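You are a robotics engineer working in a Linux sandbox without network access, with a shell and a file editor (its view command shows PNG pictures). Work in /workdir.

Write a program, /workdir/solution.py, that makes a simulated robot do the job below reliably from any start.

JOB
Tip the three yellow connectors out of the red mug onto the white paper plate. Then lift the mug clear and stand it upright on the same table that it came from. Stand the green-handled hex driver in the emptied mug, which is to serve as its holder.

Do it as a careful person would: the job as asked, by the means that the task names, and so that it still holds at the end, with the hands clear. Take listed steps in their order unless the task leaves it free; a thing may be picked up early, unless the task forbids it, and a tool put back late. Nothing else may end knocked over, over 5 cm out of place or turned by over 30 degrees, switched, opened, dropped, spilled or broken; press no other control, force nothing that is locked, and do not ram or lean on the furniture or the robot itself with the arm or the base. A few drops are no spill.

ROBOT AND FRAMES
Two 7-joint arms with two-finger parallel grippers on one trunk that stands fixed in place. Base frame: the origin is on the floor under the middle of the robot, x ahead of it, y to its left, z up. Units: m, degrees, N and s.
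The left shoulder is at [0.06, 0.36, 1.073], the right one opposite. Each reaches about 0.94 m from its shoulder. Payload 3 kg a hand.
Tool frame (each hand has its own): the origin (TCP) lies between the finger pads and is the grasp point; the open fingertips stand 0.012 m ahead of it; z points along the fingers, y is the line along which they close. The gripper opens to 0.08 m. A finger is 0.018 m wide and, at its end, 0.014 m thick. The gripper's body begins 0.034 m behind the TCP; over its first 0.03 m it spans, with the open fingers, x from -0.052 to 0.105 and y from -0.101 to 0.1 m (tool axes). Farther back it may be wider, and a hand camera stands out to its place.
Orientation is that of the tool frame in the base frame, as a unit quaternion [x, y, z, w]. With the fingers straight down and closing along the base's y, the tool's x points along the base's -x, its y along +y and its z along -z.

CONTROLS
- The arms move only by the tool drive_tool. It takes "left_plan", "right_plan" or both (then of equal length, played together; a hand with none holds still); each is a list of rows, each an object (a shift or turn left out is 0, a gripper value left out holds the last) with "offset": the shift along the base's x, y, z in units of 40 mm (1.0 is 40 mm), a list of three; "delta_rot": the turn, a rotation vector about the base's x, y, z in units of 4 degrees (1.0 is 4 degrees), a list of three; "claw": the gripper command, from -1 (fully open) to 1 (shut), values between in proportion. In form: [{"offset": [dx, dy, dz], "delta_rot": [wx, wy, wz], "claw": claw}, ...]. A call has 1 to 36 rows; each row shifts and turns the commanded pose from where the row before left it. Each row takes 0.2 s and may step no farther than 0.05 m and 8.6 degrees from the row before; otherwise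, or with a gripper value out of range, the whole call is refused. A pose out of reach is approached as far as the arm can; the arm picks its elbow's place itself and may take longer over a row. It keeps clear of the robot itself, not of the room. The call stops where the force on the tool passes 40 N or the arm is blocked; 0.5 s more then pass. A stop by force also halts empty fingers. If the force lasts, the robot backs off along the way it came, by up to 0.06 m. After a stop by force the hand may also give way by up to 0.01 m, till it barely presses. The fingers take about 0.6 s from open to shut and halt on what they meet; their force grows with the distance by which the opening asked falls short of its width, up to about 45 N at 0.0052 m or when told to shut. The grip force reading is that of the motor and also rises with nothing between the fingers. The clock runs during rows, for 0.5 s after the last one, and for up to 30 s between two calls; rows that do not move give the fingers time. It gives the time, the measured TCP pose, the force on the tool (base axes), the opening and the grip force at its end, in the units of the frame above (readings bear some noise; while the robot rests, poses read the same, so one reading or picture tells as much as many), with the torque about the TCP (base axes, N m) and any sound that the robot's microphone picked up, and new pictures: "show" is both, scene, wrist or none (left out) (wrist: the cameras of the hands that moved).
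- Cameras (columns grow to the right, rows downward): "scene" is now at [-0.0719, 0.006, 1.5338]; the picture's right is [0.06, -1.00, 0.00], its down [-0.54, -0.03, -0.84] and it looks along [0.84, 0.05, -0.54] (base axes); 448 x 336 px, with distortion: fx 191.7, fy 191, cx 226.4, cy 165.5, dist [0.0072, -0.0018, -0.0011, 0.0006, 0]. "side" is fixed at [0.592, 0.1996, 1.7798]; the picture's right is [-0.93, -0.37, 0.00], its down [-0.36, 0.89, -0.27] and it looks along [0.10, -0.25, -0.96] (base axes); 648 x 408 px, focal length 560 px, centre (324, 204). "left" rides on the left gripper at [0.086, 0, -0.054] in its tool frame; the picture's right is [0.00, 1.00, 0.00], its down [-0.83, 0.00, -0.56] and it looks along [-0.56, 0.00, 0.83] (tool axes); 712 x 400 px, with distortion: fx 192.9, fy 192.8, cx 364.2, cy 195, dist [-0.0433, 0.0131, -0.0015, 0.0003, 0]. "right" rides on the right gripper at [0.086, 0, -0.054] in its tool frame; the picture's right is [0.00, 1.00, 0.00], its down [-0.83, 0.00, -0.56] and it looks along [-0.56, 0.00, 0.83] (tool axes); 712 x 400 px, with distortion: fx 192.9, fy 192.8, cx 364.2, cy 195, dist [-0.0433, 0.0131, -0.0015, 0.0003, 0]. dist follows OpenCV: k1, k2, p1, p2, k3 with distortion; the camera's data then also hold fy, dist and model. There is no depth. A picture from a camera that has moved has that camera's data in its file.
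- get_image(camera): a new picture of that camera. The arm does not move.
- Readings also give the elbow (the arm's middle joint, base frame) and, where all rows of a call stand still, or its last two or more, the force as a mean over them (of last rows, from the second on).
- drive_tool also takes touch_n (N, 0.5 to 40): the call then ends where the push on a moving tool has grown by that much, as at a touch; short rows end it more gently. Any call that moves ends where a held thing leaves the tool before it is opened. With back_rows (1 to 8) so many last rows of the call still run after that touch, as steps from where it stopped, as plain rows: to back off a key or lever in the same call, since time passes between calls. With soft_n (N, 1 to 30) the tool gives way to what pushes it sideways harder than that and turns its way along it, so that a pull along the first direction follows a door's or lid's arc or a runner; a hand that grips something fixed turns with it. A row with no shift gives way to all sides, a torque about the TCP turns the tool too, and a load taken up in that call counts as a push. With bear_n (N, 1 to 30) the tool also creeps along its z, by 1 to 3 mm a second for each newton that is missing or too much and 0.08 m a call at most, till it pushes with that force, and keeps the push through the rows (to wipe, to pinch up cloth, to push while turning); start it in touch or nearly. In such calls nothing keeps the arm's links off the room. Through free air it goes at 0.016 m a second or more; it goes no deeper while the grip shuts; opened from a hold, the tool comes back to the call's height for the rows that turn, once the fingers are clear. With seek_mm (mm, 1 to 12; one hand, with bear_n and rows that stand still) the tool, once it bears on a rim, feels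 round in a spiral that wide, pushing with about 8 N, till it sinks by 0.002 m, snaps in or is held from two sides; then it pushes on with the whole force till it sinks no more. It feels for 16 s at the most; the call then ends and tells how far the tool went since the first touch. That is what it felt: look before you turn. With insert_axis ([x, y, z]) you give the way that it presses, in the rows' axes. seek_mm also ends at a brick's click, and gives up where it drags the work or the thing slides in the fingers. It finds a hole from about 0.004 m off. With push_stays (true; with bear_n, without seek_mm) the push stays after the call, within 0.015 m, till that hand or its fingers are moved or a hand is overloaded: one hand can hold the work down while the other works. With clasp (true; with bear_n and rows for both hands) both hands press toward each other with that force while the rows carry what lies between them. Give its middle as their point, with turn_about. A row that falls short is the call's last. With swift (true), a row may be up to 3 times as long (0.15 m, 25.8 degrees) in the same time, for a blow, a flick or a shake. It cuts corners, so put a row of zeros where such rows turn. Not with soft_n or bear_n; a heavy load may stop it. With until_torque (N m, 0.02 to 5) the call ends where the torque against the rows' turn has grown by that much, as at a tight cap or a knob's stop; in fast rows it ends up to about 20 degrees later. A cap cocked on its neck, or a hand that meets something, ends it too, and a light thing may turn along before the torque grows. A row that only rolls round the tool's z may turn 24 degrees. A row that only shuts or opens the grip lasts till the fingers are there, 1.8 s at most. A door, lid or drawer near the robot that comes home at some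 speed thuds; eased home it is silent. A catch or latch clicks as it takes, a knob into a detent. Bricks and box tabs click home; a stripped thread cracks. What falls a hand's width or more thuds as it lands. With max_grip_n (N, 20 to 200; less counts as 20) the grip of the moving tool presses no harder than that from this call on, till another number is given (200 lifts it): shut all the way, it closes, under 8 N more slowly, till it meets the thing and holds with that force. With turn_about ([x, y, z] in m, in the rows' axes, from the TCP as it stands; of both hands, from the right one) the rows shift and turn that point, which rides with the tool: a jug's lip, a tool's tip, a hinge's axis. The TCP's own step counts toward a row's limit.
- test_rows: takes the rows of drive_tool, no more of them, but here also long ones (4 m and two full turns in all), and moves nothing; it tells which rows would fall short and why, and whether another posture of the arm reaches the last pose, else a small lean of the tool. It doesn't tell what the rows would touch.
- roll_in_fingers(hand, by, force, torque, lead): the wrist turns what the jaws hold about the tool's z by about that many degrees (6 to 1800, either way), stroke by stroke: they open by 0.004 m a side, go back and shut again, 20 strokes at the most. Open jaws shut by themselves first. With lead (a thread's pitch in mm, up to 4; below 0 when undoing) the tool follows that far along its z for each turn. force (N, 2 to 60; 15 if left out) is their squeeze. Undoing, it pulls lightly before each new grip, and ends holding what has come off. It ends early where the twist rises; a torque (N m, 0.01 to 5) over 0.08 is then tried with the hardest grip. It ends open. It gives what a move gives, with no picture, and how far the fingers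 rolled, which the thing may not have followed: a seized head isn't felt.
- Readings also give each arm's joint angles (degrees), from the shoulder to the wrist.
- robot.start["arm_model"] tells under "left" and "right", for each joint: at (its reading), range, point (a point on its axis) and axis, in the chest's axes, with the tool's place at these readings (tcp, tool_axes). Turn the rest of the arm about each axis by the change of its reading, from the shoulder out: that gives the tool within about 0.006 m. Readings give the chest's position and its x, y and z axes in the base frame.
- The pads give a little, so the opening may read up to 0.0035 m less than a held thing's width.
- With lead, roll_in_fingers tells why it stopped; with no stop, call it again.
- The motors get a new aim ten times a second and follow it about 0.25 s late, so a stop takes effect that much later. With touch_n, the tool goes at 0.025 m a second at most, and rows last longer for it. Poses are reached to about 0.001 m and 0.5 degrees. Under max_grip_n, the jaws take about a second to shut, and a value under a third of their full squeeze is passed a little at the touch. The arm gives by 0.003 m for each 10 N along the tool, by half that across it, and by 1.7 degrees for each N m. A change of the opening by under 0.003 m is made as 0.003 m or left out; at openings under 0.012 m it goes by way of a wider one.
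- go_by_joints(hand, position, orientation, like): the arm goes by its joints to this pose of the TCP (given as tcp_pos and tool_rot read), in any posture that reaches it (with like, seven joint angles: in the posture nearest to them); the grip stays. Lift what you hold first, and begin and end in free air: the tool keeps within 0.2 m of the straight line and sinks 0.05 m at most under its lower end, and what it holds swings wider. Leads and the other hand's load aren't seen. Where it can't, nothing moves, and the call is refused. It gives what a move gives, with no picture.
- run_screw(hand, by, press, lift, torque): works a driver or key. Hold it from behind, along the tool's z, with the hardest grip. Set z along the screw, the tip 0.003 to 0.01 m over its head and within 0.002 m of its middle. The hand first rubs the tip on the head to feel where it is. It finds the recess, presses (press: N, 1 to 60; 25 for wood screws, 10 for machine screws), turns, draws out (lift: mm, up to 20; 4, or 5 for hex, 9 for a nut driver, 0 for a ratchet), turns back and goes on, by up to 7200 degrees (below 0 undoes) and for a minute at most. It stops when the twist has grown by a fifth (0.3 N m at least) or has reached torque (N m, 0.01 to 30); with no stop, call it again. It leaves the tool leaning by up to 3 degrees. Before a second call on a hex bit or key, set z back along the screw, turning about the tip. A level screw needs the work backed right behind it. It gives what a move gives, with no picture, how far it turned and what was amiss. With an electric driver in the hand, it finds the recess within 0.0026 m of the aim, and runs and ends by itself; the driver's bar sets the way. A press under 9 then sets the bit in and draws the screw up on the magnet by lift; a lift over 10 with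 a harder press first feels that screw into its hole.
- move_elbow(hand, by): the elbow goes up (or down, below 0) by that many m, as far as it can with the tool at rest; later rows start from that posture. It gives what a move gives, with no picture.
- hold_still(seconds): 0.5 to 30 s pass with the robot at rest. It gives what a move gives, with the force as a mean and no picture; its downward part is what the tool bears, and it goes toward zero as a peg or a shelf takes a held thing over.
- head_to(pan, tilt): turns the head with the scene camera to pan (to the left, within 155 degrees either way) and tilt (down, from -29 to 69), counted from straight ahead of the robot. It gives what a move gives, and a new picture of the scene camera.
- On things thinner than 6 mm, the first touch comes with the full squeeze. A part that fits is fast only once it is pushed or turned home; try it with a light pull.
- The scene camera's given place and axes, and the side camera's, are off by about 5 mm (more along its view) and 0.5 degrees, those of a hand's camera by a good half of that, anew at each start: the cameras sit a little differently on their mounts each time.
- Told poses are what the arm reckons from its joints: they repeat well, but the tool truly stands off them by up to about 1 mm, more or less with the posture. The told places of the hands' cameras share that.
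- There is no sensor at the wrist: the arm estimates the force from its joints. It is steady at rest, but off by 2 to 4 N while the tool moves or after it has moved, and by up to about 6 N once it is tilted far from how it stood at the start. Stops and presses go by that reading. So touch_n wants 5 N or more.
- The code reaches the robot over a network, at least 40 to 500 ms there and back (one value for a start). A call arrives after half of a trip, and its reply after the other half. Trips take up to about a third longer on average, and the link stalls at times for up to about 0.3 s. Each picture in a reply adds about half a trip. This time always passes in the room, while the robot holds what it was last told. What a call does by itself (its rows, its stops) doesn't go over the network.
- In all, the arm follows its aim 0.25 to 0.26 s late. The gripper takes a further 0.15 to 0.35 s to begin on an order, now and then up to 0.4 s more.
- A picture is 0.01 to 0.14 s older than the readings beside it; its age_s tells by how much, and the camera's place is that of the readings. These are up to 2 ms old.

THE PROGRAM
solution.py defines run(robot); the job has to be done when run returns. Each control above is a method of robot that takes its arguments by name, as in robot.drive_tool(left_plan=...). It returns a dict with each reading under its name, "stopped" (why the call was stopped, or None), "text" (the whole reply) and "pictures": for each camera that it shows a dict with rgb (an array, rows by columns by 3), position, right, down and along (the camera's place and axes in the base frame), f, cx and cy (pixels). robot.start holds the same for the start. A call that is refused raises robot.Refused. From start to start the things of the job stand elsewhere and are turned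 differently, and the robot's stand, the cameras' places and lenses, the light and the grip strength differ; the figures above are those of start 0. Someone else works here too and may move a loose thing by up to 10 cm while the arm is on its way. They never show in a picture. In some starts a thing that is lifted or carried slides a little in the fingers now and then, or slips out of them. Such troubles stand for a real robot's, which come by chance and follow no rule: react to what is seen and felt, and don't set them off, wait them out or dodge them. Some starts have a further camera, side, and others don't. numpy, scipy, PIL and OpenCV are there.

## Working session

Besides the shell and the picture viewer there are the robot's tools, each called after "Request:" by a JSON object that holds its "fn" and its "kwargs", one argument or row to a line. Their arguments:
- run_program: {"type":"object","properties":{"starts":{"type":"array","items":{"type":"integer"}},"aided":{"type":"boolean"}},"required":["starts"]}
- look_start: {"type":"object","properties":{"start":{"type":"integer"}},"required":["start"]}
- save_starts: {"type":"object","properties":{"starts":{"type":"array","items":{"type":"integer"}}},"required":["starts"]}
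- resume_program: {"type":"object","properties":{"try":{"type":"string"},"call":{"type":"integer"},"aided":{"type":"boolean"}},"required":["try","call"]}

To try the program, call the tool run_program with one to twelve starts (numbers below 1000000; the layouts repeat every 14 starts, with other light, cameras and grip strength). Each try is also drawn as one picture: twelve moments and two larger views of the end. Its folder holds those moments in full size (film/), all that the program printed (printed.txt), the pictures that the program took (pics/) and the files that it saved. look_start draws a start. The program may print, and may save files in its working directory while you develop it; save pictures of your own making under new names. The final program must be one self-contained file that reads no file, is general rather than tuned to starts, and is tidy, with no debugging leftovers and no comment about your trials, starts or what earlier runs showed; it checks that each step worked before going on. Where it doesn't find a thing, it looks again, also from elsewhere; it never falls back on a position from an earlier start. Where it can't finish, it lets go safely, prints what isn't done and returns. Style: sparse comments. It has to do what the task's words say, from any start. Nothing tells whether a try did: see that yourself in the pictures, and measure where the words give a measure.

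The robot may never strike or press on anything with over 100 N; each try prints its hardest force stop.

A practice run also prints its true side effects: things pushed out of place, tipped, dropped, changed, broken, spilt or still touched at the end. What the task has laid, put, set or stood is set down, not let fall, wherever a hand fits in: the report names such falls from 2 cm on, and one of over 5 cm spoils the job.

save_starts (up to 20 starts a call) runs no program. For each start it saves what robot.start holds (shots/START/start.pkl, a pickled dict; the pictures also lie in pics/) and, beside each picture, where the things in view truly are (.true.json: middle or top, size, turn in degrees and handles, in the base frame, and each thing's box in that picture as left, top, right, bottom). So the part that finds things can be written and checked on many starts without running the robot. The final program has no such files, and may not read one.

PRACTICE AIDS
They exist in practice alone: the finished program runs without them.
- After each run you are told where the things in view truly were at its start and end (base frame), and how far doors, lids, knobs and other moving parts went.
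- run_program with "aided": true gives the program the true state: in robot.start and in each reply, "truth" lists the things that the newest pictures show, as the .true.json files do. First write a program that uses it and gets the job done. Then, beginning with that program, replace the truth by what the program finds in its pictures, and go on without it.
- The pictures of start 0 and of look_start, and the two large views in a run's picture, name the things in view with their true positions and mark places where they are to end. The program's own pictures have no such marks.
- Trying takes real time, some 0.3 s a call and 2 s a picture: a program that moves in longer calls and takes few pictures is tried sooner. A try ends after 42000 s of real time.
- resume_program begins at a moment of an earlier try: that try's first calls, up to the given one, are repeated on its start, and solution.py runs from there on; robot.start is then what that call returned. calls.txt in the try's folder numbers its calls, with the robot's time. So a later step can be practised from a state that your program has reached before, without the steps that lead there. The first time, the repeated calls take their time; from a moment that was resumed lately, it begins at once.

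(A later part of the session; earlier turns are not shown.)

```bash
cd /workdir; sed -n 1,330p src/f_job.py
```

```text
class Job:
    def __init__(self, robot):
        self.robot = robot
        self.arms = [Arm(robot, "left"), Arm(robot, "right")]
        self.table = self.mug = self.home = self.plate = self.driver = self.clutter = None
        self.way_back, self.plated, self.failed_grips = [], [], []
        self.lifted, self.tipped, self.facing = False, False, None

    def arms_by_side(self, left_first):
        return self.arms if left_first else self.arms[::-1]

    def other(self, arm):
        return self.arms[arm is self.arms[0]]

    def travel(self, arm, goal):
        level = self.table + TALLEST if self.table else arm.pose.p[2] - FINGERTIP
        if np.linalg.norm(goal.p - arm.pose.p) > 0.01 or np.linalg.norm(turn_between(goal, arm.pose)) > 3:
            arm.move(arm.route(goal, level))

    def park(self, arm, x=0.62, y=0.3, yaw=-20):
        height = self.table + 0.33 if self.table else arm.pose.p[2]
        self.travel(arm, Pose((x, arm.side * y, height), turn(Z, arm.side * yaw) @ DOWN))

    def park_both(self, *place):
        inner, outer = sorted(self.arms, key=lambda arm: arm.side * arm.pose.p[1])
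        try:
            self.park(inner, *place)
        finally:
            self.park(outer, *place)

    def failures_at(self, pose):
        return sum(np.linalg.norm(pose.p - other.p) < 0.02 and np.linalg.norm(turn_between(pose, other)) < 15
                   for other in self.failed_grips)

    def let_go(self, arm, opening=AJAR):
        arm.load = arm.held = None
        arm.grip(opening)
        arm.move([arm.pose.backed(STANDOFF)], step=0.012)

    # Looking

    def look(self):
        return [arm.look() for arm in self.arms]

    def look_at(self, arm, target, yaw, slope, distance):
        pose = watching(target, yaw, slope, distance)
        inward = unit((arm.chain.points[0] - pose.p) * [1, 1, 0])
        nearer = (pose + shift * inward for shift in np.arange(0, 0.3, 0.02))
        self.travel(arm, next((near for near in nearer if arm.chain.reaches([near], 12)), pose))
        return arm.look()

    def search(self, name, finder, views):
        """Look from one pair of places after another till the finder gives something."""
        found = finder(views)
        for place in ((0.5, 0.3, 0), (0.5, 0.18, 0), (0.7, 0.22, -10), (0.5, 0.45, 0), (0.6, 0.5, 45)):
            if found is not None:
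                return found
            self.park_both(*place)
            found = finder(self.look())
        if found is None:
            raise Setback(f"the {name} is not to be seen")
        return found

    def spot_mug(self, views):
        if self.mug is not None:
            mug, overlap = refit_mug(views, self.mug)
            if overlap > 0.78 and mug.tilt() < 1:
                return mug
        red = locate_red(views)
        if red is None:
            return None
        foot = np.append(red[:2], self.table or red[2] - 0.04)
        mug, overlap = search_mug(views, foot, free_height=self.table is None)
        if overlap < 0.78 and self.lifted:
            fallen, better = search_fallen_mug(views, foot)
            if better > overlap + 0.03:
                mug, overlap = fallen, better
        return mug if overlap > 0.65 else None

    def spot_plate(self, views):
        for near, within in ((self.plate, 0.15), (self.home, 0.55)):
            if near is not None:
                plate, score = find_plate(views, self.table, near, within)
                if score > 0.42:
                    return plate
        return None

    def spot_driver(self, views):
        found = [(np.linalg.norm(driver.p - view.eye), driver) for view in views
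                 for driver in [find_driver(view, self.table)] if driver is not None]
        return min(found, key=lambda pair: pair[0])[1] if found else None

    def survey(self):
        views = self.look()
        self.mug = self.search("mug", self.spot_mug, views)
        if not self.lifted:
            self.table, self.home = self.mug.p[2], self.mug.p
        for arm in self.arms:
            arm.floor = self.table
        self.tipped |= self.mug.tilt() > 1
        self.plate = self.search("plate", self.spot_plate, views)
        self.driver = self.spot_driver(views) or self.driver
        self.clutter = Clutter(views, self.table, solid_mug(self.mug))
        return views

    def clear_round_mug(self, poses):
        """Whether the hand keeps off other things; close to the mug, its outline would pass for one."""
        points = np.vstack([pose.place(HAND) for pose in poses])
        return self.clutter.room(points[flat_distance(points, (self.mug @ MUG_MIDDLE).p) > 0.14]) > 0.008

    # The mug

    def can_take_mug(self, arm, grip, way):
        reach = [(self.mug @ grip).backed(STANDOFF), self.mug @ grip]
        poses = reach + [mug @ grip for mug in way]
        if not (arm.chain.reaches(poses, 8) and self.clear_round_mug(reach)):
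            return False
        self.park(self.other(arm))
        return arm.can_follow(arm.route(reach[0], self.table + TALLEST) + poses[1:])

    def plan_pour(self):
        if abs(azimuth(self.mug.R[:, 0])) > 60:
            return None
        arms = self.arms_by_side(self.plate[1] > self.mug.p[1])
        slopes = np.roll([33, 42, 25], -(self.failures_at(self.mug @ handle_grip(33)) // 2))
        for arm, aim, slope, yaw, upright in itertools.product(
                arms, (0 * X, -0.04 * X), slopes, (90, 105, 75), (0.5, 0.25, 0)):
            grip, yaw = handle_grip(slope), arm.side * yaw
            way = carrying(self.mug, self.plate + aim, yaw, upright) + [pouring(self.plate + aim, yaw, 130)]
            if self.can_take_mug(arm, grip, way):
                return arm, grip, aim, yaw, upright
        return None

    def plan_move(self):
        """An arm, a grip and a way for standing the mug on a free spot, best with its handle toward the robot."""
        spot, upright = self.free_spot() + CARRY_HEIGHT * Z, righting(self.mug, self.table)[-1]
        grips = [grip for grip in rim_grips() if (self.mug @ grip).lowest(HAND) > self.table + 0.012]
        grips.sort(key=lambda grip: self.failures_at(self.mug @ grip))
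        for facing in sorted(range(-150, 181, 30), key=abs):
            way = righting(self.mug, self.table, wrap(facing - azimuth(upright.R[:, 0])))
            for grip, arm in itertools.product(grips, self.arms_by_side(self.mug.p[1] > 0)):
                if self.can_take_mug(arm, grip, way + [Pose(spot, way[-1].R)]):
                    return arm, grip, way
        raise Setback("no arm can get at the mug")

    def sight_mug(self, arm, grip, tolerance):
        view = arm.look()
        mug, overlap = refit_mug([view], self.mug, free_height=True)
        if overlap < 0.5 or np.linalg.norm(mug.place(grip.p) - self.mug.place(grip.p)) > tolerance:
            raise Setback("the mug is not where it was")
        self.mug = mug
        return view

    def take_mug(self, arm, grip, views):
        self.failed_grips.append(self.mug @ grip)
        arm.grip(AJAR)
        self.travel(arm, (self.mug @ grip).backed(STANDOFF))
        view = self.sight_mug(arm, grip, 0.03)
        self.clutter = Clutter(views + [view], self.table, solid_mug(self.mug))
        arm.move([(self.mug @ grip).backed(STANDOFF)], step=0.02)
        for gap in (0.05, 0.03, 0, 0):
            if arm.move([(self.mug @ grip).backed(gap)], step=0.01, touch=8):
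                raise Setback("the fingers met something on their way to the mug")
            self.sight_mug(arm, grip, 0.01)
        if not self.lifted:
            self.table = self.plate[2] = self.mug.p[2]
        self.lifted, self.facing, self.way_back = True, np.eye(3), righting(self.mug, self.table)
        arm.grip(0)
        if not SHUT < arm.opening < 0.018:
            raise Setback("the fingers missed the mug")
        arm.hold(MUG_POINTS, arm.pose.inverse() @ self.mug)
        arm.carry(self.way_back[:1], step=0.008)
        if not self.check_hold(arm):
            self.lower_loads()
            raise Setback("the mug has slid in the fingers")
        self.failed_grips.pop()

    def check_hold(self, arm):
        """Measure how the mug sits in the fingers, and tell whether they still have it about where they took it."""
        held, overlap = fit_held_mug(arm.look(), arm.held)
        if overlap < 0.55:
            return False
        arm.held = held
        return np.linalg.norm(held.inverse().p - arm.pinch) < 0.012

    def unhook(self, arm):
        """A mug that has left the pinch may hang by its handle on the shut fingers; stand it before they open."""
        for _ in range(4):
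            if not mug_hooked(arm.look()):
                return
            if arm.pose.p[2] < self.table + HANDLE_TOP[2] + 0.005:
                loop = np.append(arm.pose.backed(-0.007).p[:2], self.table + LOOP_HEIGHT)
                arm.shift([loop], step=0.003, touch=8)
                self.let_go(arm)
                return
            way = dragging(self.free_spot())
            arm.move(arm.route(way[0], self.table + 0.125), step=0.02, swing=4)
            arm.move(way[1:], step=0.005, touch=20)
        raise Setback("the mug hangs on the fingers")

    def check_plate(self, view, mug):
        view.open[view.outline(mug.place(MUG_BODY * [1.08, 1.08, 1.02]))] = 0
        plate = self.spot_plate([view])
        if plate is None or flat_distance(plate, self.plate) > 0.04:
            raise Setback("the plate is not where it was")
        self.plate = plate

    def pour(self, arm, aim, yaw, upright):
        for first, last in ((0, 4), (4, 7), (7, 9)):
            if first < 5:
                self.check_plate(arm.view, arm.pose @ arm.held)
            way = carrying(self.mug, self.plate + aim, yaw, upright)
            self.way_back = way[round(8 * upright):][::-1]
            arm.carry(way[first:last], step=0.02, swing=5)
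            if not self.check_hold(arm):
                raise Setback("the mug has slid in the fingers")
        self.tipped = True
        for tilt, swing in ((102, 1.5), (111, 0.9), (120, 0.9), (128, 0.9), (115, 4), (136, 4)):
            arm.carry([pouring(self.plate + aim, yaw, tilt)], step=0.005, swing=swing)
            self.check_hold(arm)
            mug = arm.pose @ arm.held
            swung_back = mug.tilt() < tilt - 18
            if (tilt > 115 or swung_back) and not yellow_in_mug(arm.view, mug):
                return
            if swung_back:
                break
        raise Setback("a connector stays in the mug")

    def free_spot(self):
        """Bare table near the mug's first place, clear of the plate, and with room to pick up the driver."""
        def cost(spot):
            crowding = 0 if self.driver is None else max(0.17 - flat_distance(spot, self.driver.p), 0)
            lacking = max(PLATE_R + MUG_R + 0.025 - flat_distance(spot, self.plate),
                          MUG_R + 0.01 - self.clutter.margin(spot), 0.075 - self.clutter.inside(spot), 0)
            return flat_distance(spot, self.home) + 1.5 * crowding + 20 * lacking

        return min(level_grid(np.append(self.home[:2], self.table), 0.12, 0.01).reshape(-1, 3), key=cost)

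    def put_mug(self, arm):
        """Lift the held mug clear, bring it back upright and stand it on a free spot."""
        mug = arm.pose @ arm.held
        if mug.tilt() > 20:
            arm.move([arm.pose + 0.015 * Z], step=0.008)
            reached = int(np.argmin([np.linalg.norm(pose.p - mug.p) for pose in self.way_back]))
            for first in range(reached, len(self.way_back), 2):
                self.check_hold(arm)
                arm.carry([pose + 0.015 * Z for pose in self.way_back[first:first + 2]], step=0.02, swing=5)
        self.check_hold(arm)
        self.driver = self.spot_driver([arm.view]) or self.driver
        goal = Pose(self.free_spot(), self.facing)
        arm.carry([goal + (CARRY_HEIGHT + 0.005) * Z], step=0.02, swing=5)
        self.check_hold(arm)
        arm.carry([goal + 0.012 * Z], step=0.008, swing=3)
        self.set_mug_down(arm)

    def set_mug_down(self, arm):
        mug, grasp = arm.pose @ arm.held, arm.held.inverse().p
        way = settling(mug, self.table)
        if mug.tilt() > 8:
            arm.shift([pose.place(grasp) for pose in way], step=0.004, touch=15)
        if not arm.shift([way[-1].place(grasp) - 0.015 * Z], step=0.002, touch=5):
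            raise Setback("the mug has not met the table")
        self.mug = way[-1]
        self.let_go(arm)

    def mug_is_empty(self):
        arm = self.arms_by_side(self.mug.p[1] > 0)[0]
        view = self.look_at(arm, self.mug.p, 45 * arm.side, 88, 0.26)
        self.park(arm)
        return not yellow_in_mug(view, self.mug)

    def empty_mug(self):
        for _ in range(5):
            views = self.survey()
            settled = self.mug.tilt() < 1 and flat_distance(self.mug.p, self.plate) > PLATE_R + MUG_R - 0.008
            if settled and self.tipped and self.mug_is_empty():
                return
            plan = settled and self.plan_pour()
            if plan:
                arm, grip, *manner = plan
                self.take_mug(arm, grip, views)
                self.pour(arm, *manner)
            elif settled and abs(azimuth(self.mug.R[:, 0])) < 15 and flat_distance(self.mug.p, self.free_spot()) < 0.02:
                raise Setback("no arm can tip the mug over the plate")
            else:
                arm, grip, way = self.plan_move()
                self.take_mug(arm, grip, views)
                self.way_back, self.facing = way, way[-1].R
            self.put_mug(arm)
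            self.clear_hands()
        raise Setback("the mug does not come empty")

    # The connectors

    def check_connectors(self):
        """Count them on the plate, and bring back any that has come to lie beside it."""
        arm, views = self.arms_by_side(self.plate[1] > self.mug.p[1])[0], []
        for yaw, distance in ((0, 0.25), (-50, 0.3), (50, 0.3), (0, 0.35), (-50, 0.3), (50, 0.3), (0, 0.25)):
            views = views[-2:] + [self.look_at(arm, self.plate, yaw, 72, distance)]
            self.plate = self.search("plate", self.spot_plate, views[-1:])
            patches = find_connectors(views[-1], self.plate)
            self.plated = [place for place, count in patches if flat_distance(place, self.plate) < PLATE_R
                           for _ in range(count)]
            if len(self.plated) >= CONNECTORS:
                return
            strays = [place for place, _ in patches if flat_distance(place, self.plate) >= PLATE_R]
            if strays and len(views) > 1:
                self.take_connector(arm, min(strays, key=lambda place: flat_distance(place, self.plate)), views)
                self.lay_connector(arm)
                views = []
        raise Setback("not all connectors show on the plate")

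    def take_connector(self, arm, place, views):
        rim = self.plate + circle(PLATE_R, PLATE_H, 120)
        clutter = Clutter(views, self.table, place[None], np.vstack([solid_mug(self.mug), rim]))
        grips = [Pose(np.append(place[:2], self.table + FINGERTIP), turn(Z, yaw) @ turn(Y, lean) @ DOWN)
                 for lean in (0, 20, -20) for yaw in range(-180, 180, 15)]
        goal = max((grip for grip in grips if arm.chain.reaches([grip, grip + 0.15 * Z], 10)),
                   key=lambda grip: min(clutter.room(grip.place(HAND)), 0.025) - grip.R[2, 2] / 20, default=None)
        if goal is None or clutter.room(goal.place(HAND)) < 0.004:
            raise Setback("the hand cannot get at a stray connector")
        arm.grip(AJAR)
        self.travel(arm, goal + 0.06 * Z)
        seen = [place for place, _ in find_connectors(arm.look(), np.append(goal.p[:2], self.table))
                if flat_distance(place, goal.p) < 0.015]
        if not seen:
            raise Setback("the stray connector is not where it was")
        goal.p[:2] = seen[0][:2]
```

```bash
cd /workdir; sed -n '331,$p' src/f_job.py
```

```text
        if arm.move([goal + 0.06 * Z, goal + 0.01 * Z], step=0.01, touch=8):
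            raise Setback("the hand met something above the connector")
        arm.move([goal + -0.005 * Z], step=0.002, touch=5)
        arm.grip(0)
        if not 0.005 < arm.opening < 0.025:
            arm.grip(AJAR)
            raise Setback("the fingers missed the connector")
        arm.hold(CONNECTOR_POINTS, arm.pose.inverse() @ Pose(np.append(goal.p[:2], self.table)))
        arm.move([arm.pose + 0.03 * Z], step=0.01)

    def lay_connector(self, arm):
        spots = np.vstack([self.plate, self.plate + circle(WELL_R - 0.025, 0, 12)])
        spot = max(spots, key=lambda spot: min((flat_distance(spot, place) for place in self.plated), default=0))
        goal = Pose(spot + 0.004 * Z) @ arm.held.inverse()
        self.travel(arm, goal + 0.025 * Z)
        arm.move([goal + -0.005 * Z], step=0.003, touch=5)
        self.let_go(arm, arm.opening + 0.008)

    # The driver

    def plan_insertion(self, arm, grip):
        """The heading in which the hand can put the driver into the mug with this grip, if there is one."""
        if grip.p[0] > 0:
            return None
        held, mug = pinched(grip.inverse()), cKDTree(solid_mug(self.mug))
        for yaw in -arm.side * np.array([90, 75, 105, 60, 120]):
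            poses = [driver @ held.inverse() for driver in inserting(self.mug, yaw)]
            points = np.vstack([pose.place(HOUSING) for pose in poses])
            gap = mug.query(points, distance_upper_bound=0.02)[0].min()
            if (points[:, 2].min() > self.table + 0.025 and gap > 0.012
                    and self.clear_round_mug(poses) and arm.chain.reaches(poses[::2], 10)):
                return yaw
        return None

    def grip_room(self, arm, driver, grip):
        """The room round the hand at this grip, or 0 where the arm cannot take it."""
        pose = driver @ grip
        room = self.clutter.room(pose.place(HAND))
        return room if room > 0.004 and arm.chain.reaches([pose, pose + HOVER * Z], 5) else 0.0

    def plan_driver(self, arm):
        """A grip, and the heading for the insertion, or None where the driver has to be laid elsewhere first."""
        def cost(option):
            plainness, grip = option
            cramped = max(0.035 - self.clutter.room((self.driver @ grip).place(HAND)), 0)
            return plainness + 150 * cramped + 2 * self.failures_at(self.driver @ grip)

        grips = [grip for _, grip in sorted(driver_grips(), key=cost) if self.grip_room(arm, self.driver, grip)]
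        direct = (grip for grip in grips[:60]
                  if self.grip_room(arm, self.driver, grip) > 0.013 and self.plan_insertion(arm, grip) is not None)
        for grip in itertools.chain(direct, grips):
            if arm.can_follow(arm.route(self.driver @ grip + HOVER * Z, self.table + TALLEST) + [self.driver @ grip]):
                return grip, self.plan_insertion(arm, grip)
        raise Setback("the hand cannot get at the driver")

    def take_driver(self, arm, grip):
        self.failed_grips.append(self.driver @ grip)
        arm.grip(AJAR)
        self.travel(arm, self.driver @ grip + HOVER * Z)
        expected, driver = self.driver, find_driver(arm.look(), self.table)
        if driver is None or flat_distance(driver.place(DRIVER_POINTS), expected.place(DRIVER_POINTS)).max() > 0.03:
            raise Setback("the driver is not where it was")
        self.driver, goal = driver, driver @ grip
        arm.move([goal + HOVER * Z])
        for height in (0.065, 0.03, 0.012):
            if arm.move([goal + height * Z], step=0.02, touch=8):
                raise Setback("the hand met something above the driver")
            if not driver_lies_at(arm.look(), driver):
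                raise Setback("the driver is not where it was")
        arm.move([goal + -0.005 * Z], step=0.002, touch=5)
        for _ in range(3):
            arm.grip(0)
            if arm.opening < 2 * GRIP_R + 0.001:
                break
            arm.grip(arm.opening + 0.006)
        if not 0.013 < arm.opening < 2 * GRIP_R + 0.001:
            arm.grip(AJAR)
            raise Setback("the fingers missed the driver")
        self.failed_grips.pop()
        arm.hold(DRIVER_POINTS, pinched(arm.pose.inverse() @ self.driver))
        inward = self.off_the_edge(arm)
        arm.move([arm.pose + 0.004 * Z, arm.pose + 0.01 * Z + inward, arm.pose + 0.03 * Z + inward], step=0.01)

    def off_the_edge(self, arm):
        """The shift that brings the driver's grip well over the table as it is lifted."""
        def cost(shift):
            cramped = self.clutter.room((arm.pose + shift).place(HAND)) < 0.015 and shift.any()
            return cramped + np.linalg.norm(shift) + 3 * max(0.08 - self.clutter.inside(self.driver.p + shift), 0)

        return min(level_grid(np.zeros(3), 0.08, 0.02).reshape(-1, 3).round(3), key=cost)

    def lay_driver(self, arm):
        """Lay the held driver down where the plainest grip will be easy."""
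        plain, grip = min(driver_grips(), key=lambda option: option[0])[1], arm.held.inverse()
        places = [(np.linalg.norm(shift) + abs(yaw) / 1000, Pose(self.driver.p + shift, turn(Z, yaw) @ self.driver.R))
                  for shift in level_grid(np.zeros(3), 0.15, 0.03).reshape(-1, 3) for yaw in range(-90, 91, 30)]

        def suits(place):
            return (self.clutter.margin(place.place(DRIVER_POINTS)) > 0.04 and self.grip_room(arm, place, grip) > 0.015
                    and self.grip_room(arm, place, plain) > 0.035 and arm.chain.reaches([place @ plain], 20))

        goal = next((place for _, place in sorted(places, key=lambda pair: pair[0]) if suits(place)), self.driver)
        self.travel(arm, goal @ grip + 0.06 * Z)
        arm.move([goal @ grip + -0.005 * Z], step=0.004, touch=5)
        self.driver = goal
        self.let_go(arm)

    def watch_driver(self, arm):
        helper = self.other(arm)
        for _ in range(3):
            held = measure_held_driver(helper.look(), arm.pose, arm.held)
            if held is not None:
                arm.held = held
                return helper.view
            helper.move([helper.pose + 0.04 * Z])
        raise Setback("the driver does not show in the fingers")

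    def insert_driver(self, arm, yaw):
        self.travel(arm, inserting(self.mug, yaw)[0] @ arm.held.inverse())
        for _ in range(5):
            mug = self.spot_mug([self.watch_driver(arm)])
            if mug is None or mug.tilt() > 1:
                raise Setback("the mug is not where it was")
            self.mug, way = mug, inserting(mug, yaw)
            tip = (arm.pose @ arm.held).place(TIP * X)
            if np.linalg.norm(tip - way[1].place(TIP * X)) < 0.008:
                break
            arm.carry(way[:2] if flat_distance(tip, mug.p) > 0.02 else way[1:2], step=0.015, swing=4)
        else:
            raise Setback("the driver's tip does not stay over the mug")
        if arm.carry(way[2:3], step=0.01, swing=4, touch=8):
            raise Setback("the driver met something on its way in")
        self.watch_driver(arm)
        if not arm.carry(way[3:4], step=0.01, swing=4, touch=8):
            arm.carry([way[4] + -0.008 * Z], step=0.002, touch=5)
        if (arm.pose @ arm.held).place(TIP * X)[2] > self.table + MUG_FLOOR + 0.02:
            raise Setback("the driver has not reached the mug's floor")
        self.let_go(arm)

    def stand_driver(self):
        views = self.look()
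        self.mug = self.search("mug", self.spot_mug, views)
        if self.mug.tilt() > 1:
            self.empty_mug()
        elif driver_stands_in(views, self.mug):
            return
        self.driver = self.search("driver", self.spot_driver, views)
        arm, helper = self.arms_by_side(self.driver.p[1] > self.mug.p[1] - 0.05)
        self.park(helper)
        for _ in range(3):
            arm.grip(OPEN)
            bearing = azimuth(self.driver.p - arm.chain.points[0])
            close = [self.look_at(arm, self.driver.p, bearing + yaw * arm.side, 62, 0.3) for yaw in (40, -40)]
            self.driver = self.search("driver", self.spot_driver, close)
            self.clutter = Clutter(views + close, self.table, self.driver.place(DRIVER_POINTS), solid_mug(self.mug))
            grip, yaw = self.plan_driver(arm)
            if yaw is not None:
                break
            self.take_driver(arm, grip)
            self.lay_driver(arm)
        else:
            raise Setback("the driver does not come to lie within an easy grip")
        self.travel(helper, watching(self.mug.p + 0.17 * Z, yaw + 110 * arm.side, 25, 0.34))
        self.take_driver(arm, grip)
        self.insert_driver(arm, yaw)
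        arm.move([arm.raised(arm.pose, self.table + 0.2)])
        arm.grip(OPEN)
        views = [self.look_at(arm, self.mug.p + MUG_H * Z, -60 * arm.side, 55, 0.3), helper.look()]
        self.mug = self.search("mug", self.spot_mug, views)
        if self.mug.tilt() > 1 or not driver_stands_in(views, self.mug):
            raise Setback("the driver does not stand in the mug")

    # Running

    def clear_hands(self):
        for arm in self.arms:
            if arm.load is None and arm.opening <= SHUT:
                self.unhook(arm)
            if arm.load is MUG_POINTS:
                self.put_mug(arm)
            elif arm.load is DRIVER_POINTS:
                self.lay_driver(arm)
            elif arm.load is CONNECTOR_POINTS:
                self.lay_connector(arm)
            elif self.table and arm.pose.lowest(HAND) < self.table + MUG_H:
                if arm.opening > SHUT:
                    arm.grip(max(arm.opening, AJAR))
                arm.move([arm.pose.backed(0.06)], step=0.012)
        self.park_both()
        for arm in self.arms:
            if arm.opening < OPEN - 0.002:
                arm.grip(OPEN)

    def lower_loads(self):
        """Set down what the hands hold just where it is."""
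        for arm in self.arms:
            if arm.load is not None:
                lowest = (arm.pose @ arm.held).lowest(arm.load)
                way_down = min(lowest + 0.05, arm.pose.lowest(HOUSING) - 0.002) - self.table
                arm.move([arm.pose + -way_down * Z], step=0.004, touch=5)
                self.let_go(arm)

    def recover(self):
        if not self.attempt(self.clear_hands, 2):
            self.attempt(self.lower_loads, 2)
            self.attempt(self.clear_hands, 2)

    def attempt(self, step, tries, remedy=None):
        for _ in range(tries):
            try:
                step()
                return True
            except (Setback, self.robot.Refused) as why:
                print(f"Setback: {why}")
            if remedy:
                remedy()
        return False


def run(robot):
    job = Job(robot)
    if not job.attempt(job.empty_mug, 8, job.recover):
        print("Not done: emptying the mug and standing it down, and standing the driver in it.")
        return
    if not job.attempt(job.check_connectors, 4, job.recover):
        print("Not done: getting all three connectors onto the plate.")
    if not job.attempt(job.stand_driver, 10, job.recover):
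        print("Not done: standing the driver in the mug.")
```

```bash
cd /workdir; ls runs | tail -15; ls runs/041_start183 | head; sed -n 1,60p runs/041_start183/calls.txt | cut -c1-150; cat runs/041_start183/printed.txt | head -20; cat dev/probe.py; cat dev/odd.py
```

```text
040_start176
040_start177
040_start178
041_start138
041_start150
041_start169
041_start179
041_start180
041_start181
041_start182
041_start183
041_start184
041_start185
041_start186
041_start187
calls.txt
clutter002.png
clutter007.png
clutter051.png
clutter121.png
clutter144.png
film
film.png
log.txt
pics
1 0.5 s get_image
2 1.0 s get_image
3 5.1 s drive_tool
4 5.4 s test_rows
5 7.0 s drive_tool
6 13.4 s drive_tool
7 13.8 s get_image
8 15.2 s drive_tool
9 17.0 s drive_tool
10 17.3 s get_image
11 19.1 s drive_tool
12 19.4 s get_image
13 21.7 s drive_tool
14 22.0 s get_image
15 23.4 s drive_tool
16 23.7 s get_image
17 25.4 s drive_tool
18 27.0 s drive_tool
19 27.3 s get_image
20 30.9 s drive_tool
21 31.2 s get_image
22 35.4 s drive_tool
23 35.8 s get_image
24 39.3 s drive_tool
25 39.6 s get_image
26 41.7 s drive_tool
27 42.0 s get_image
28 45.4 s drive_tool
29 45.7 s get_image
30 48.9 s drive_tool
31 49.2 s get_image
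32 50.8 s drive_tool
33 51.1 s get_image
34 54.6 s drive_tool
35 55.0 s get_image
36 58.6 s drive_tool
37 58.9 s get_image
38 61.2 s drive_tool
39 61.5 s get_image
40 64.5 s drive_tool
41 64.8 s get_image
42 66.6 s drive_tool
43 69.3 s drive_tool
44 70.8 s drive_tool
45 73.0 s drive_tool
46 74.0 s drive_tool
47 75.8 s drive_tool
48 82.1 s drive_tool
49 83.7 s drive_tool
50 84.1 s get_image
51 84.6 s get_image
52 88.2 s drive_tool
53 88.5 s get_image
54 91.9 s drive_tool
55 94.1 s drive_tool
56 94.4 s get_image
57 97.6 s drive_tool
58 97.9 s get_image
59 102.4 s drive_tool
60 102.7 s get_image
Setback: not all connectors show on the plate
Setback: not all connectors show on the plate
Setback: not all connectors show on the plate
Setback: not all connectors show on the plate
Not done: getting all three connectors onto the plate.


# ---- dev probe ----
import time as _time, traceback as _tb
_run, _T, _S = run, {}, {'t': 0, 'n': 0}
_log = open('log.txt', 'w')
def LOG(*a):
    print(f"{_S['t']:.0f}s c{_S['n']}", *a, file=_log, flush=True)
def _mm(v): return np.round(np.asarray(v) * 1000).astype(int).tolist()
class _Proxy:
    def __init__(s, r): s.__dict__['r'] = r
    def __getattr__(s, n):
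        f = getattr(s.r, n)
        if n in ('start', 'Refused'): return f
        def g(**k):
            o = f(**k); _S['n'] += 1; _note(o)
            if o.get('stopped'): LOG('  STOP', o['stopped'][:100])
            if o.get('sound'): LOG('  SOUND', o['sound'])
            if n == 'test_rows' and 'would fall short' in o['text']: LOG('  test_rows', o['text'][:200].replace('\n', ' '))
            return o
        return g
def _note(o):
    _S['t'] = o.get('time', _S['t'])
    for h in ('left', 'right'): _S[h] = o.get(h + '_grip_force', _S.get(h))
    for t in o.get('truth') or []: _T[t['name']] = t
    if o.get('truth'): _T['conn'] = [t['centre'] for t in o['truth'] if t['name'] == 'power connector']
def _vs(kind, P):
    if P is None: return 'None'
    if kind == 'plate':
        return f"{_mm(P)}" + (f" err {_mm((P - _T['paper plate']['centre'])[:2])}" if 'paper plate' in _T else '')
    name, c = ('mug', [-0.019, 0, 0.0475]) if kind == 'mug' else ('hex driver', [0.0335, 0, 0])
    tilt = P.tilt() if kind == 'mug' else np.degrees(np.arcsin(-P.R[2, 0]))
    s = f"{_mm(P.p)} yaw {azimuth(P.R[:, 0]):.0f} tilt {tilt:.0f}"
    if name in _T: s += f" | err {_mm(P.place(c) - _T[name]['centre'])} true yaw {_T[name]['yaw']} tilt {_T[name]['tilt']}"
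    return s
def _hook(owner, name, say):
    f = getattr(owner, name) if owner else globals()[name]
    def g(*a, **k):
        t0 = _time.process_time()
        try: r = f(*a, **k)
        except Setback as e:
            LOG(name, 'SETBACK', e); raise
        LOG(name, say(a, r), f'({_time.process_time() - t0:.1f})' if _time.process_time() - t0 > 1 else ''); return r
    if owner: setattr(owner, name, g)
    else: globals()[name] = g
def _grip(g): return f"p {_mm(g.p)} z {np.round(g.R[:, 2], 2)} x {np.round(g.R[:, 0], 2)}"
_hook(Job, 'spot_mug', lambda a, r: _vs('mug', r))
_hook(None, 'find_plate', lambda a, r: _vs('plate', r[0]) + f' score {r[1]:.2f}')
_hook(Job, 'spot_driver', lambda a, r: _vs('driver', r))
_hook(None, 'fit_held_mug', lambda a, r: f"ov {r[1]:.2f} tcp in mug {_mm(r[0].inverse().p)} " + _vs('mug', a[0].tool @ r[0]))
_hook(None, 'measure_held_driver', lambda a, r: 'None' if r is None else f"tip in tool {_mm(r.place(TIP * X))} " + _vs('driver', a[1] @ r))
_hook(None, 'yellow_in_mug', lambda a, r: r)
_hook(None, 'mug_hooked', lambda a, r: f'{r} tcp {_mm(a[0].tool.p)} ' + str([(_T[n]['centre'], _T[n]['tilt']) for n in ('mug',) if n in _T]))
_hook(None, 'driver_stands_in', lambda a, r: r)
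_hook(None, 'driver_lies_at', lambda a, r: r)
_hook(None, 'find_connectors', lambda a, r: f"{[(_mm((p - a[1])[:2]), n) for p, n in r]} true {[_mm((c - a[1])) for c in _T.get('conn', [])]}")
_hook(Job, 'plan_pour', lambda a, r: r and (r[0].hand, _grip(r[1]), r[2:]))
_hook(Job, 'plan_driver', lambda a, r: f"{_grip(r[0])} yaw {r[1]} room {a[0].clutter.room((a[0].driver @ r[0]).place(HAND)):.3f} spare {a[1].chain.solve(a[0].driver @ r[0])[1]:.0f}")
_hook(Job, 'off_the_edge', lambda a, r: _mm(r))
for _n in ('refit_mug', 'search_mug', 'search_fallen_mug'): _hook(None, _n, lambda a, r: f'ov {r[1]:.2f} ' + _vs('mug', r[0]))
_hook(Job, 'plan_move', lambda a, r: (r[0].hand, _grip(r[1]), azimuth(r[2][-1].R[:, 0])))
_hook(Job, 'take_connector', lambda a, r: a[1].opening)
_hook(Job, 'free_spot', lambda a, r: _mm(r - a[0].home))
_hook(Job, 'take_mug', lambda a, r: f"table {a[0].table:.4f} w {a[1].opening} force {_S.get(a[1].hand)}")
_hook(Job, 'take_driver', lambda a, r: f"w {a[1].opening} " + _vs('driver', a[1].pose @ a[1].held))
_hook(Job, 'let_go', lambda a, r: f"z {a[1].pose.backed(-0.075).p[2]:.4f} " + str([(n, _T[n]['centre'], _T[n]['tilt']) for n in ('mug', 'hex driver') if n in _T]))
for _n in ('empty_mug', 'pour', 'put_mug', 'check_connectors', 'lay_driver', 'insert_driver', 'stand_driver', 'clear_hands', 'lower_loads', 'unhook', 'set_mug_down'): _hook(Job, _n, lambda a, r: 'done')
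_ci = Clutter.__init__
def _cinit(s, views, table, thing, *k):
    _ci(s, views, table, thing, *k); c = thing.mean(0)
    def ij(P): return np.clip(np.round((P[:, :2] - c[:2]) / 0.008 + 40).astype(int), 0, 80)
    H = np.zeros((81, 81)); k = ij(s.covered.data); H[80 - k[:, 0], 80 - k[:, 1]] = 0.025
    k = ij(s.things.data); np.maximum.at(H, (80 - k[:, 0], 80 - k[:, 1]), s.things.data[:, 2] - table)
    im = cv2.applyColorMap((np.clip(H / 0.15, 0, 1) * 255).astype(np.uint8), cv2.COLORMAP_JET); k = ij(thing); im[80 - k[:, 0], 80 - k[:, 1]] = 255
    k = ij(s.beyond.data); im[80 - k[:, 0], 80 - k[:, 1]] = 60
    cv2.imwrite(f"clutter{_S['n']:03d}.png", cv2.resize(im, (400, 400), interpolation=0))
Clutter.__init__ = _cinit
def run(robot):
    _note(robot.start)
    try: _run(_Proxy(robot))
    except Exception: LOG(_tb.format_exc()); raise
    LOG('END')

# ---- dev: emulate strays ----
_pouring = pouring
def pouring(plate, yaw, tilt):
    return _pouring(plate - 0.12 * heading(yaw) * 0 + SHIFT(yaw), yaw, tilt)
SHIFT = lambda yaw: 0.135 * X + 0.03 * heading(yaw)
Job.stand_driver = lambda self: None
```

```bash
cd /workdir; grep -n "find_conn" runs/041_start183/log.txt | head -12; cat dev/pic_at.py dev/sheet.py; grep -h "find_connectors" runs/0{39,40,41}_*/log.txt | grep -v "c1[0-9][0-9] " | cut -c1-120 | head -60
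```

```text
42:94s c56 find_connectors [([-8, -6], 2)] true [] 
44:98s c58 find_connectors [([-7, -8], 2)] true [] 
46:102s c60 find_connectors [([-9, -5], 2)] true [] 
48:106s c62 find_connectors [([-8, -8], 2)] true [] 
50:109s c64 find_connectors [([-7, -8], 2)] true [] 
52:114s c66 find_connectors [([-10, -5], 2)] true [] 
54:117s c68 find_connectors [([-8, -6], 2)] true [] 
58:123s c71 find_connectors [([-8, -6], 2)] true [] 
60:126s c73 find_connectors [([-7, -9], 2)] true [] 
62:131s c75 find_connectors [([-10, -5], 2)] true [] 
64:135s c77 find_connectors [([-8, -8], 2)] true [] 
66:138s c79 find_connectors [([-7, -9], 2)] true [] 
import sys,glob,re
def pic(run,call,hand='right'):
    L=[l.split() for l in open(f'runs/{run}/calls.txt')]
    n=sum(1 for l in L[:call] if l[-1]=='get_image')
    P=sorted(p for p in glob.glob(f'runs/{run}/pics/*.png') if not p.split('/')[-1].startswith('000'))
    return P[n-1]
if __name__=='__main__':
    print(' '.join(pic(a.split(':')[0],int(a.split(':')[1])) for a in sys.argv[1:]))
import sys,cv2,numpy as np,glob
# usage: sheet.py out cols scale files...
out,cols,sc=sys.argv[1],int(sys.argv[2]),float(sys.argv[3])
ims=[]
for f in sys.argv[4:]:
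    im=cv2.imread(f); im=cv2.resize(im,None,fx=sc,fy=sc,interpolation=cv2.INTER_AREA if sc<1 else cv2.INTER_CUBIC)
    cv2.putText(im,f.split('/')[-1][:-4],(4,14),0,0.5,(0,255,255),1); ims.append(im)
H=max(i.shape[0] for i in ims);W=max(i.shape[1] for i in ims)
ims=[cv2.copyMakeBorder(i,0,H-i.shape[0],0,W-i.shape[1],0) for i in ims]
while len(ims)%cols: ims.append(np.zeros_like(ims[0]))
cv2.imwrite(out,np.vstack([np.hstack(ims[i:i+cols]) for i in range(0,len(ims),cols)]))
85s c54 find_connectors [([5, 1], 3)] true [] 
82s c54 find_connectors [([0, 23], 1), ([-30, -20], 1), ([-2, -5], 1)] true [] 
81s c54 find_connectors [([6, -22], 1), ([7, 4], 1), ([-21, 20], 1)] true [] 
87s c54 find_connectors [([-7, -14], 2), ([-32, 20], 1)] true [] 
78s c54 find_connectors [([-31, -13], 1), ([18, -19], 1), ([7, 5], 1)] true [] 
75s c54 find_connectors [([-11, -1], 2), ([23, -12], 1)] true [] 
81s c56 find_connectors [([-14, 3], 1), ([-3, -61], 1), ([-40, 20], 1)] true [] 
79s c54 find_connectors [([23, -4], 1), ([-5, -19], 1), ([-15, 25], 1)] true [] 
86s c54 find_connectors [([1, 25], 1), ([-18, -28], 1), ([4, -18], 1)] true [] 
92s c54 find_connectors [([4, -61], 1), ([25, -3], 1), ([-8, -2], 1)] true [] 
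80s c54 find_connectors [([-19, 3], 1), ([4, -4], 1), ([12, 18], 1)] true [] 
76s c54 find_connectors [([20, -17], 1), ([-9, 16], 1), ([-9, -20], 1)] true [] 
110s c78 find_connectors [([-4, 9], 1), ([-41, -14], 1), ([-17, -16], 1)] true [] 
79s c54 find_connectors [([11, -12], 1), ([-4, -36], 1), ([-10, 29], 1)] true [] 
81s c56 find_connectors [([-50, -5], 1), ([10, 8], 1), ([-4, -23], 1)] true [] 
76s c54 find_connectors [([10, -56], 1), ([20, -2], 1), ([-2, 7], 1)] true [] 
85s c54 find_connectors [([-15, -14], 1), ([-39, -33], 1), ([7, 28], 1)] true [] 
82s c56 find_connectors [([8, -9], 1), ([-20, -23], 1), ([-48, -30], 1)] true [] 
82s c54 find_connectors [([-39, -48], 1), ([-19, -58], 1), ([0, 26], 1)] true [] 
75s c54 find_connectors [([-10, -22], 2), ([20, 23], 1)] true [] 
76s c54 find_connectors [([-23, -5], 1), ([19, 16], 1), ([-23, 17], 1)] true [] 
82s c56 find_connectors [([-10, -36], 1), ([9, -13], 1), ([-21, 21], 1)] true [] 
80s c54 find_connectors [([7, 12], 2), ([0, -15], 1)] true [] 
88s c54 find_connectors [([13, 12], 1), ([23, -26], 1), ([-12, -1], 1)] true [] 
79s c56 find_connectors [([-8, -11], 2), ([18, 13], 1)] true [] 
87s c54 find_connectors [([18, 9], 1), ([-10, -18], 1), ([-15, -38], 1)] true [] 
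78s c54 find_connectors [([-24, -34], 1), ([-36, 26], 1), ([14, 2], 1)] true [] 
82s c54 find_connectors [([22, 9], 1), ([-30, -50], 1), ([-9, -15], 1)] true [] 
83s c56 find_connectors [([0, -57], 2), ([-5, 22], 1)] true [] 
86s c54 find_connectors [([-17, 2], 3)] true [] 
78s c54 find_connectors [([2, 17], 1), ([25, -19], 1), ([-16, -31], 1)] true [] 
94s c56 find_connectors [([-8, -6], 2)] true [] 
98s c58 find_connectors [([-7, -8], 2)] true [] 
102s c60 find_connectors [([-9, -5], 2)] true [] 
106s c62 find_connectors [([-8, -8], 2)] true [] 
109s c64 find_connectors [([-7, -8], 2)] true [] 
114s c66 find_connectors [([-10, -5], 2)] true [] 
117s c68 find_connectors [([-8, -6], 2)] true [] 
123s c71 find_connectors [([-8, -6], 2)] true [] 
126s c73 find_connectors [([-7, -9], 2)] true [] 
131s c75 find_connectors [([-10, -5], 2)] true [] 
135s c77 find_connectors [([-8, -8], 2)] true [] 
138s c79 find_connectors [([-7, -9], 2)] true [] 
143s c81 find_connectors [([-9, -5], 2)] true [] 
146s c83 find_connectors [([-8, -6], 2)] true [] 
152s c86 find_connectors [([-8, -6], 2)] true [] 
155s c88 find_connectors [([-7, -7], 2)] true [] 
160s c90 find_connectors [([-10, -4], 2)] true [] 
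164s c92 find_connectors [([-8, -6], 2)] true [] 
167s c94 find_connectors [([-7, -9], 2)] true [] 
172s c96 find_connectors [([-10, -5], 2)] true [] 
175s c98 find_connectors [([-8, -5], 2)] true [] 
82s c56 find_connectors [([30, -25], 1), ([-13, 3], 1), ([-11, -29], 1)] true [] 
82s c54 find_connectors [([-15, 5], 1), ([-20, -17], 1), ([14, 8], 1)] true [] 
90s c57 find_connectors [([22, -8], 1), ([-41, -31], 1), ([-37, -2], 1)] true [] 
102s c56 find_connectors [([37, 24], 1), ([-14, -1], 1), ([-41, -38], 1)] true [] 
```

```bash
cd /workdir; ls dev; cat build.sh; cat dev/sub.py; grep -l "resume" dev/* 2>/dev/null; sed -n 1,12p runs/041_start186/log.txt
```

```text
E.pkl
base.py
cam.py
data.py
drop.py
e1.py
e2.py
e3.py
e4.py
f1.py
f2.py
grips.py
grips2.py
hook.py
hookfilm.py
k1.py
kin.py
m1.py
m2.py
mont.py
odd.py
pic_at.py
probe.py
sheet.py
src_v1
src_v2
src_v3
src_v4
src_v5
stat.py
stat2.py
sub.py
t1.py
t10.py
t11.py
t12.py
t2.py
t3.py
t4.py
t5.py
t6.py
t7.py
t8.py
t9.py
t_lies.py
t_pad.py
t_reach.py
t_reach2.py
t_rim.py
t_stand.py
t_swing.py
t_swing2.py
t_swing3.py
t_swing4.py
truth.py
#!/bin/bash
cd /workdir; cat src/*.py > solution.py; for x in "$@"; do cat dev/$x.py >> solution.py; done; python3 -m py_compile solution.py && wc -l solution.py; rm -rf __pycache__
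def sub(f,*pairs):
    f='/workdir/'+f; s=open(f).read()
    for a,b in zip(pairs[::2],pairs[1::2]):
        assert s.count(a)==1,(f,a,s.count(a))
        s=s.replace(a,b)
    open(f,'w').write(s)
0s c2 search_mug ov 0.83 [660, 18, 739] yaw -1 tilt 0 
0s c2 spot_mug [660, 18, 739] yaw -1 tilt 0 
0s c2 find_plate [666, -264, 739] score 0.73 
0s c2 spot_driver [626, 317, 748] yaw -5 tilt -0 
0s c2 plan_pour None 
0s c2 free_spot [0, 0, 0] 
0s c2 empty_mug SETBACK no arm can tip the mug over the plate
7s c4 clear_hands done 
7s c6 refit_mug ov 0.83 [660, 19, 739] yaw 1 tilt 0 
7s c6 spot_mug [660, 19, 739] yaw 1 tilt 0 
7s c6 find_plate [666, -264, 739] score 0.70 
7s c6 spot_driver [626, 319, 748] yaw -5 tilt -0 
```

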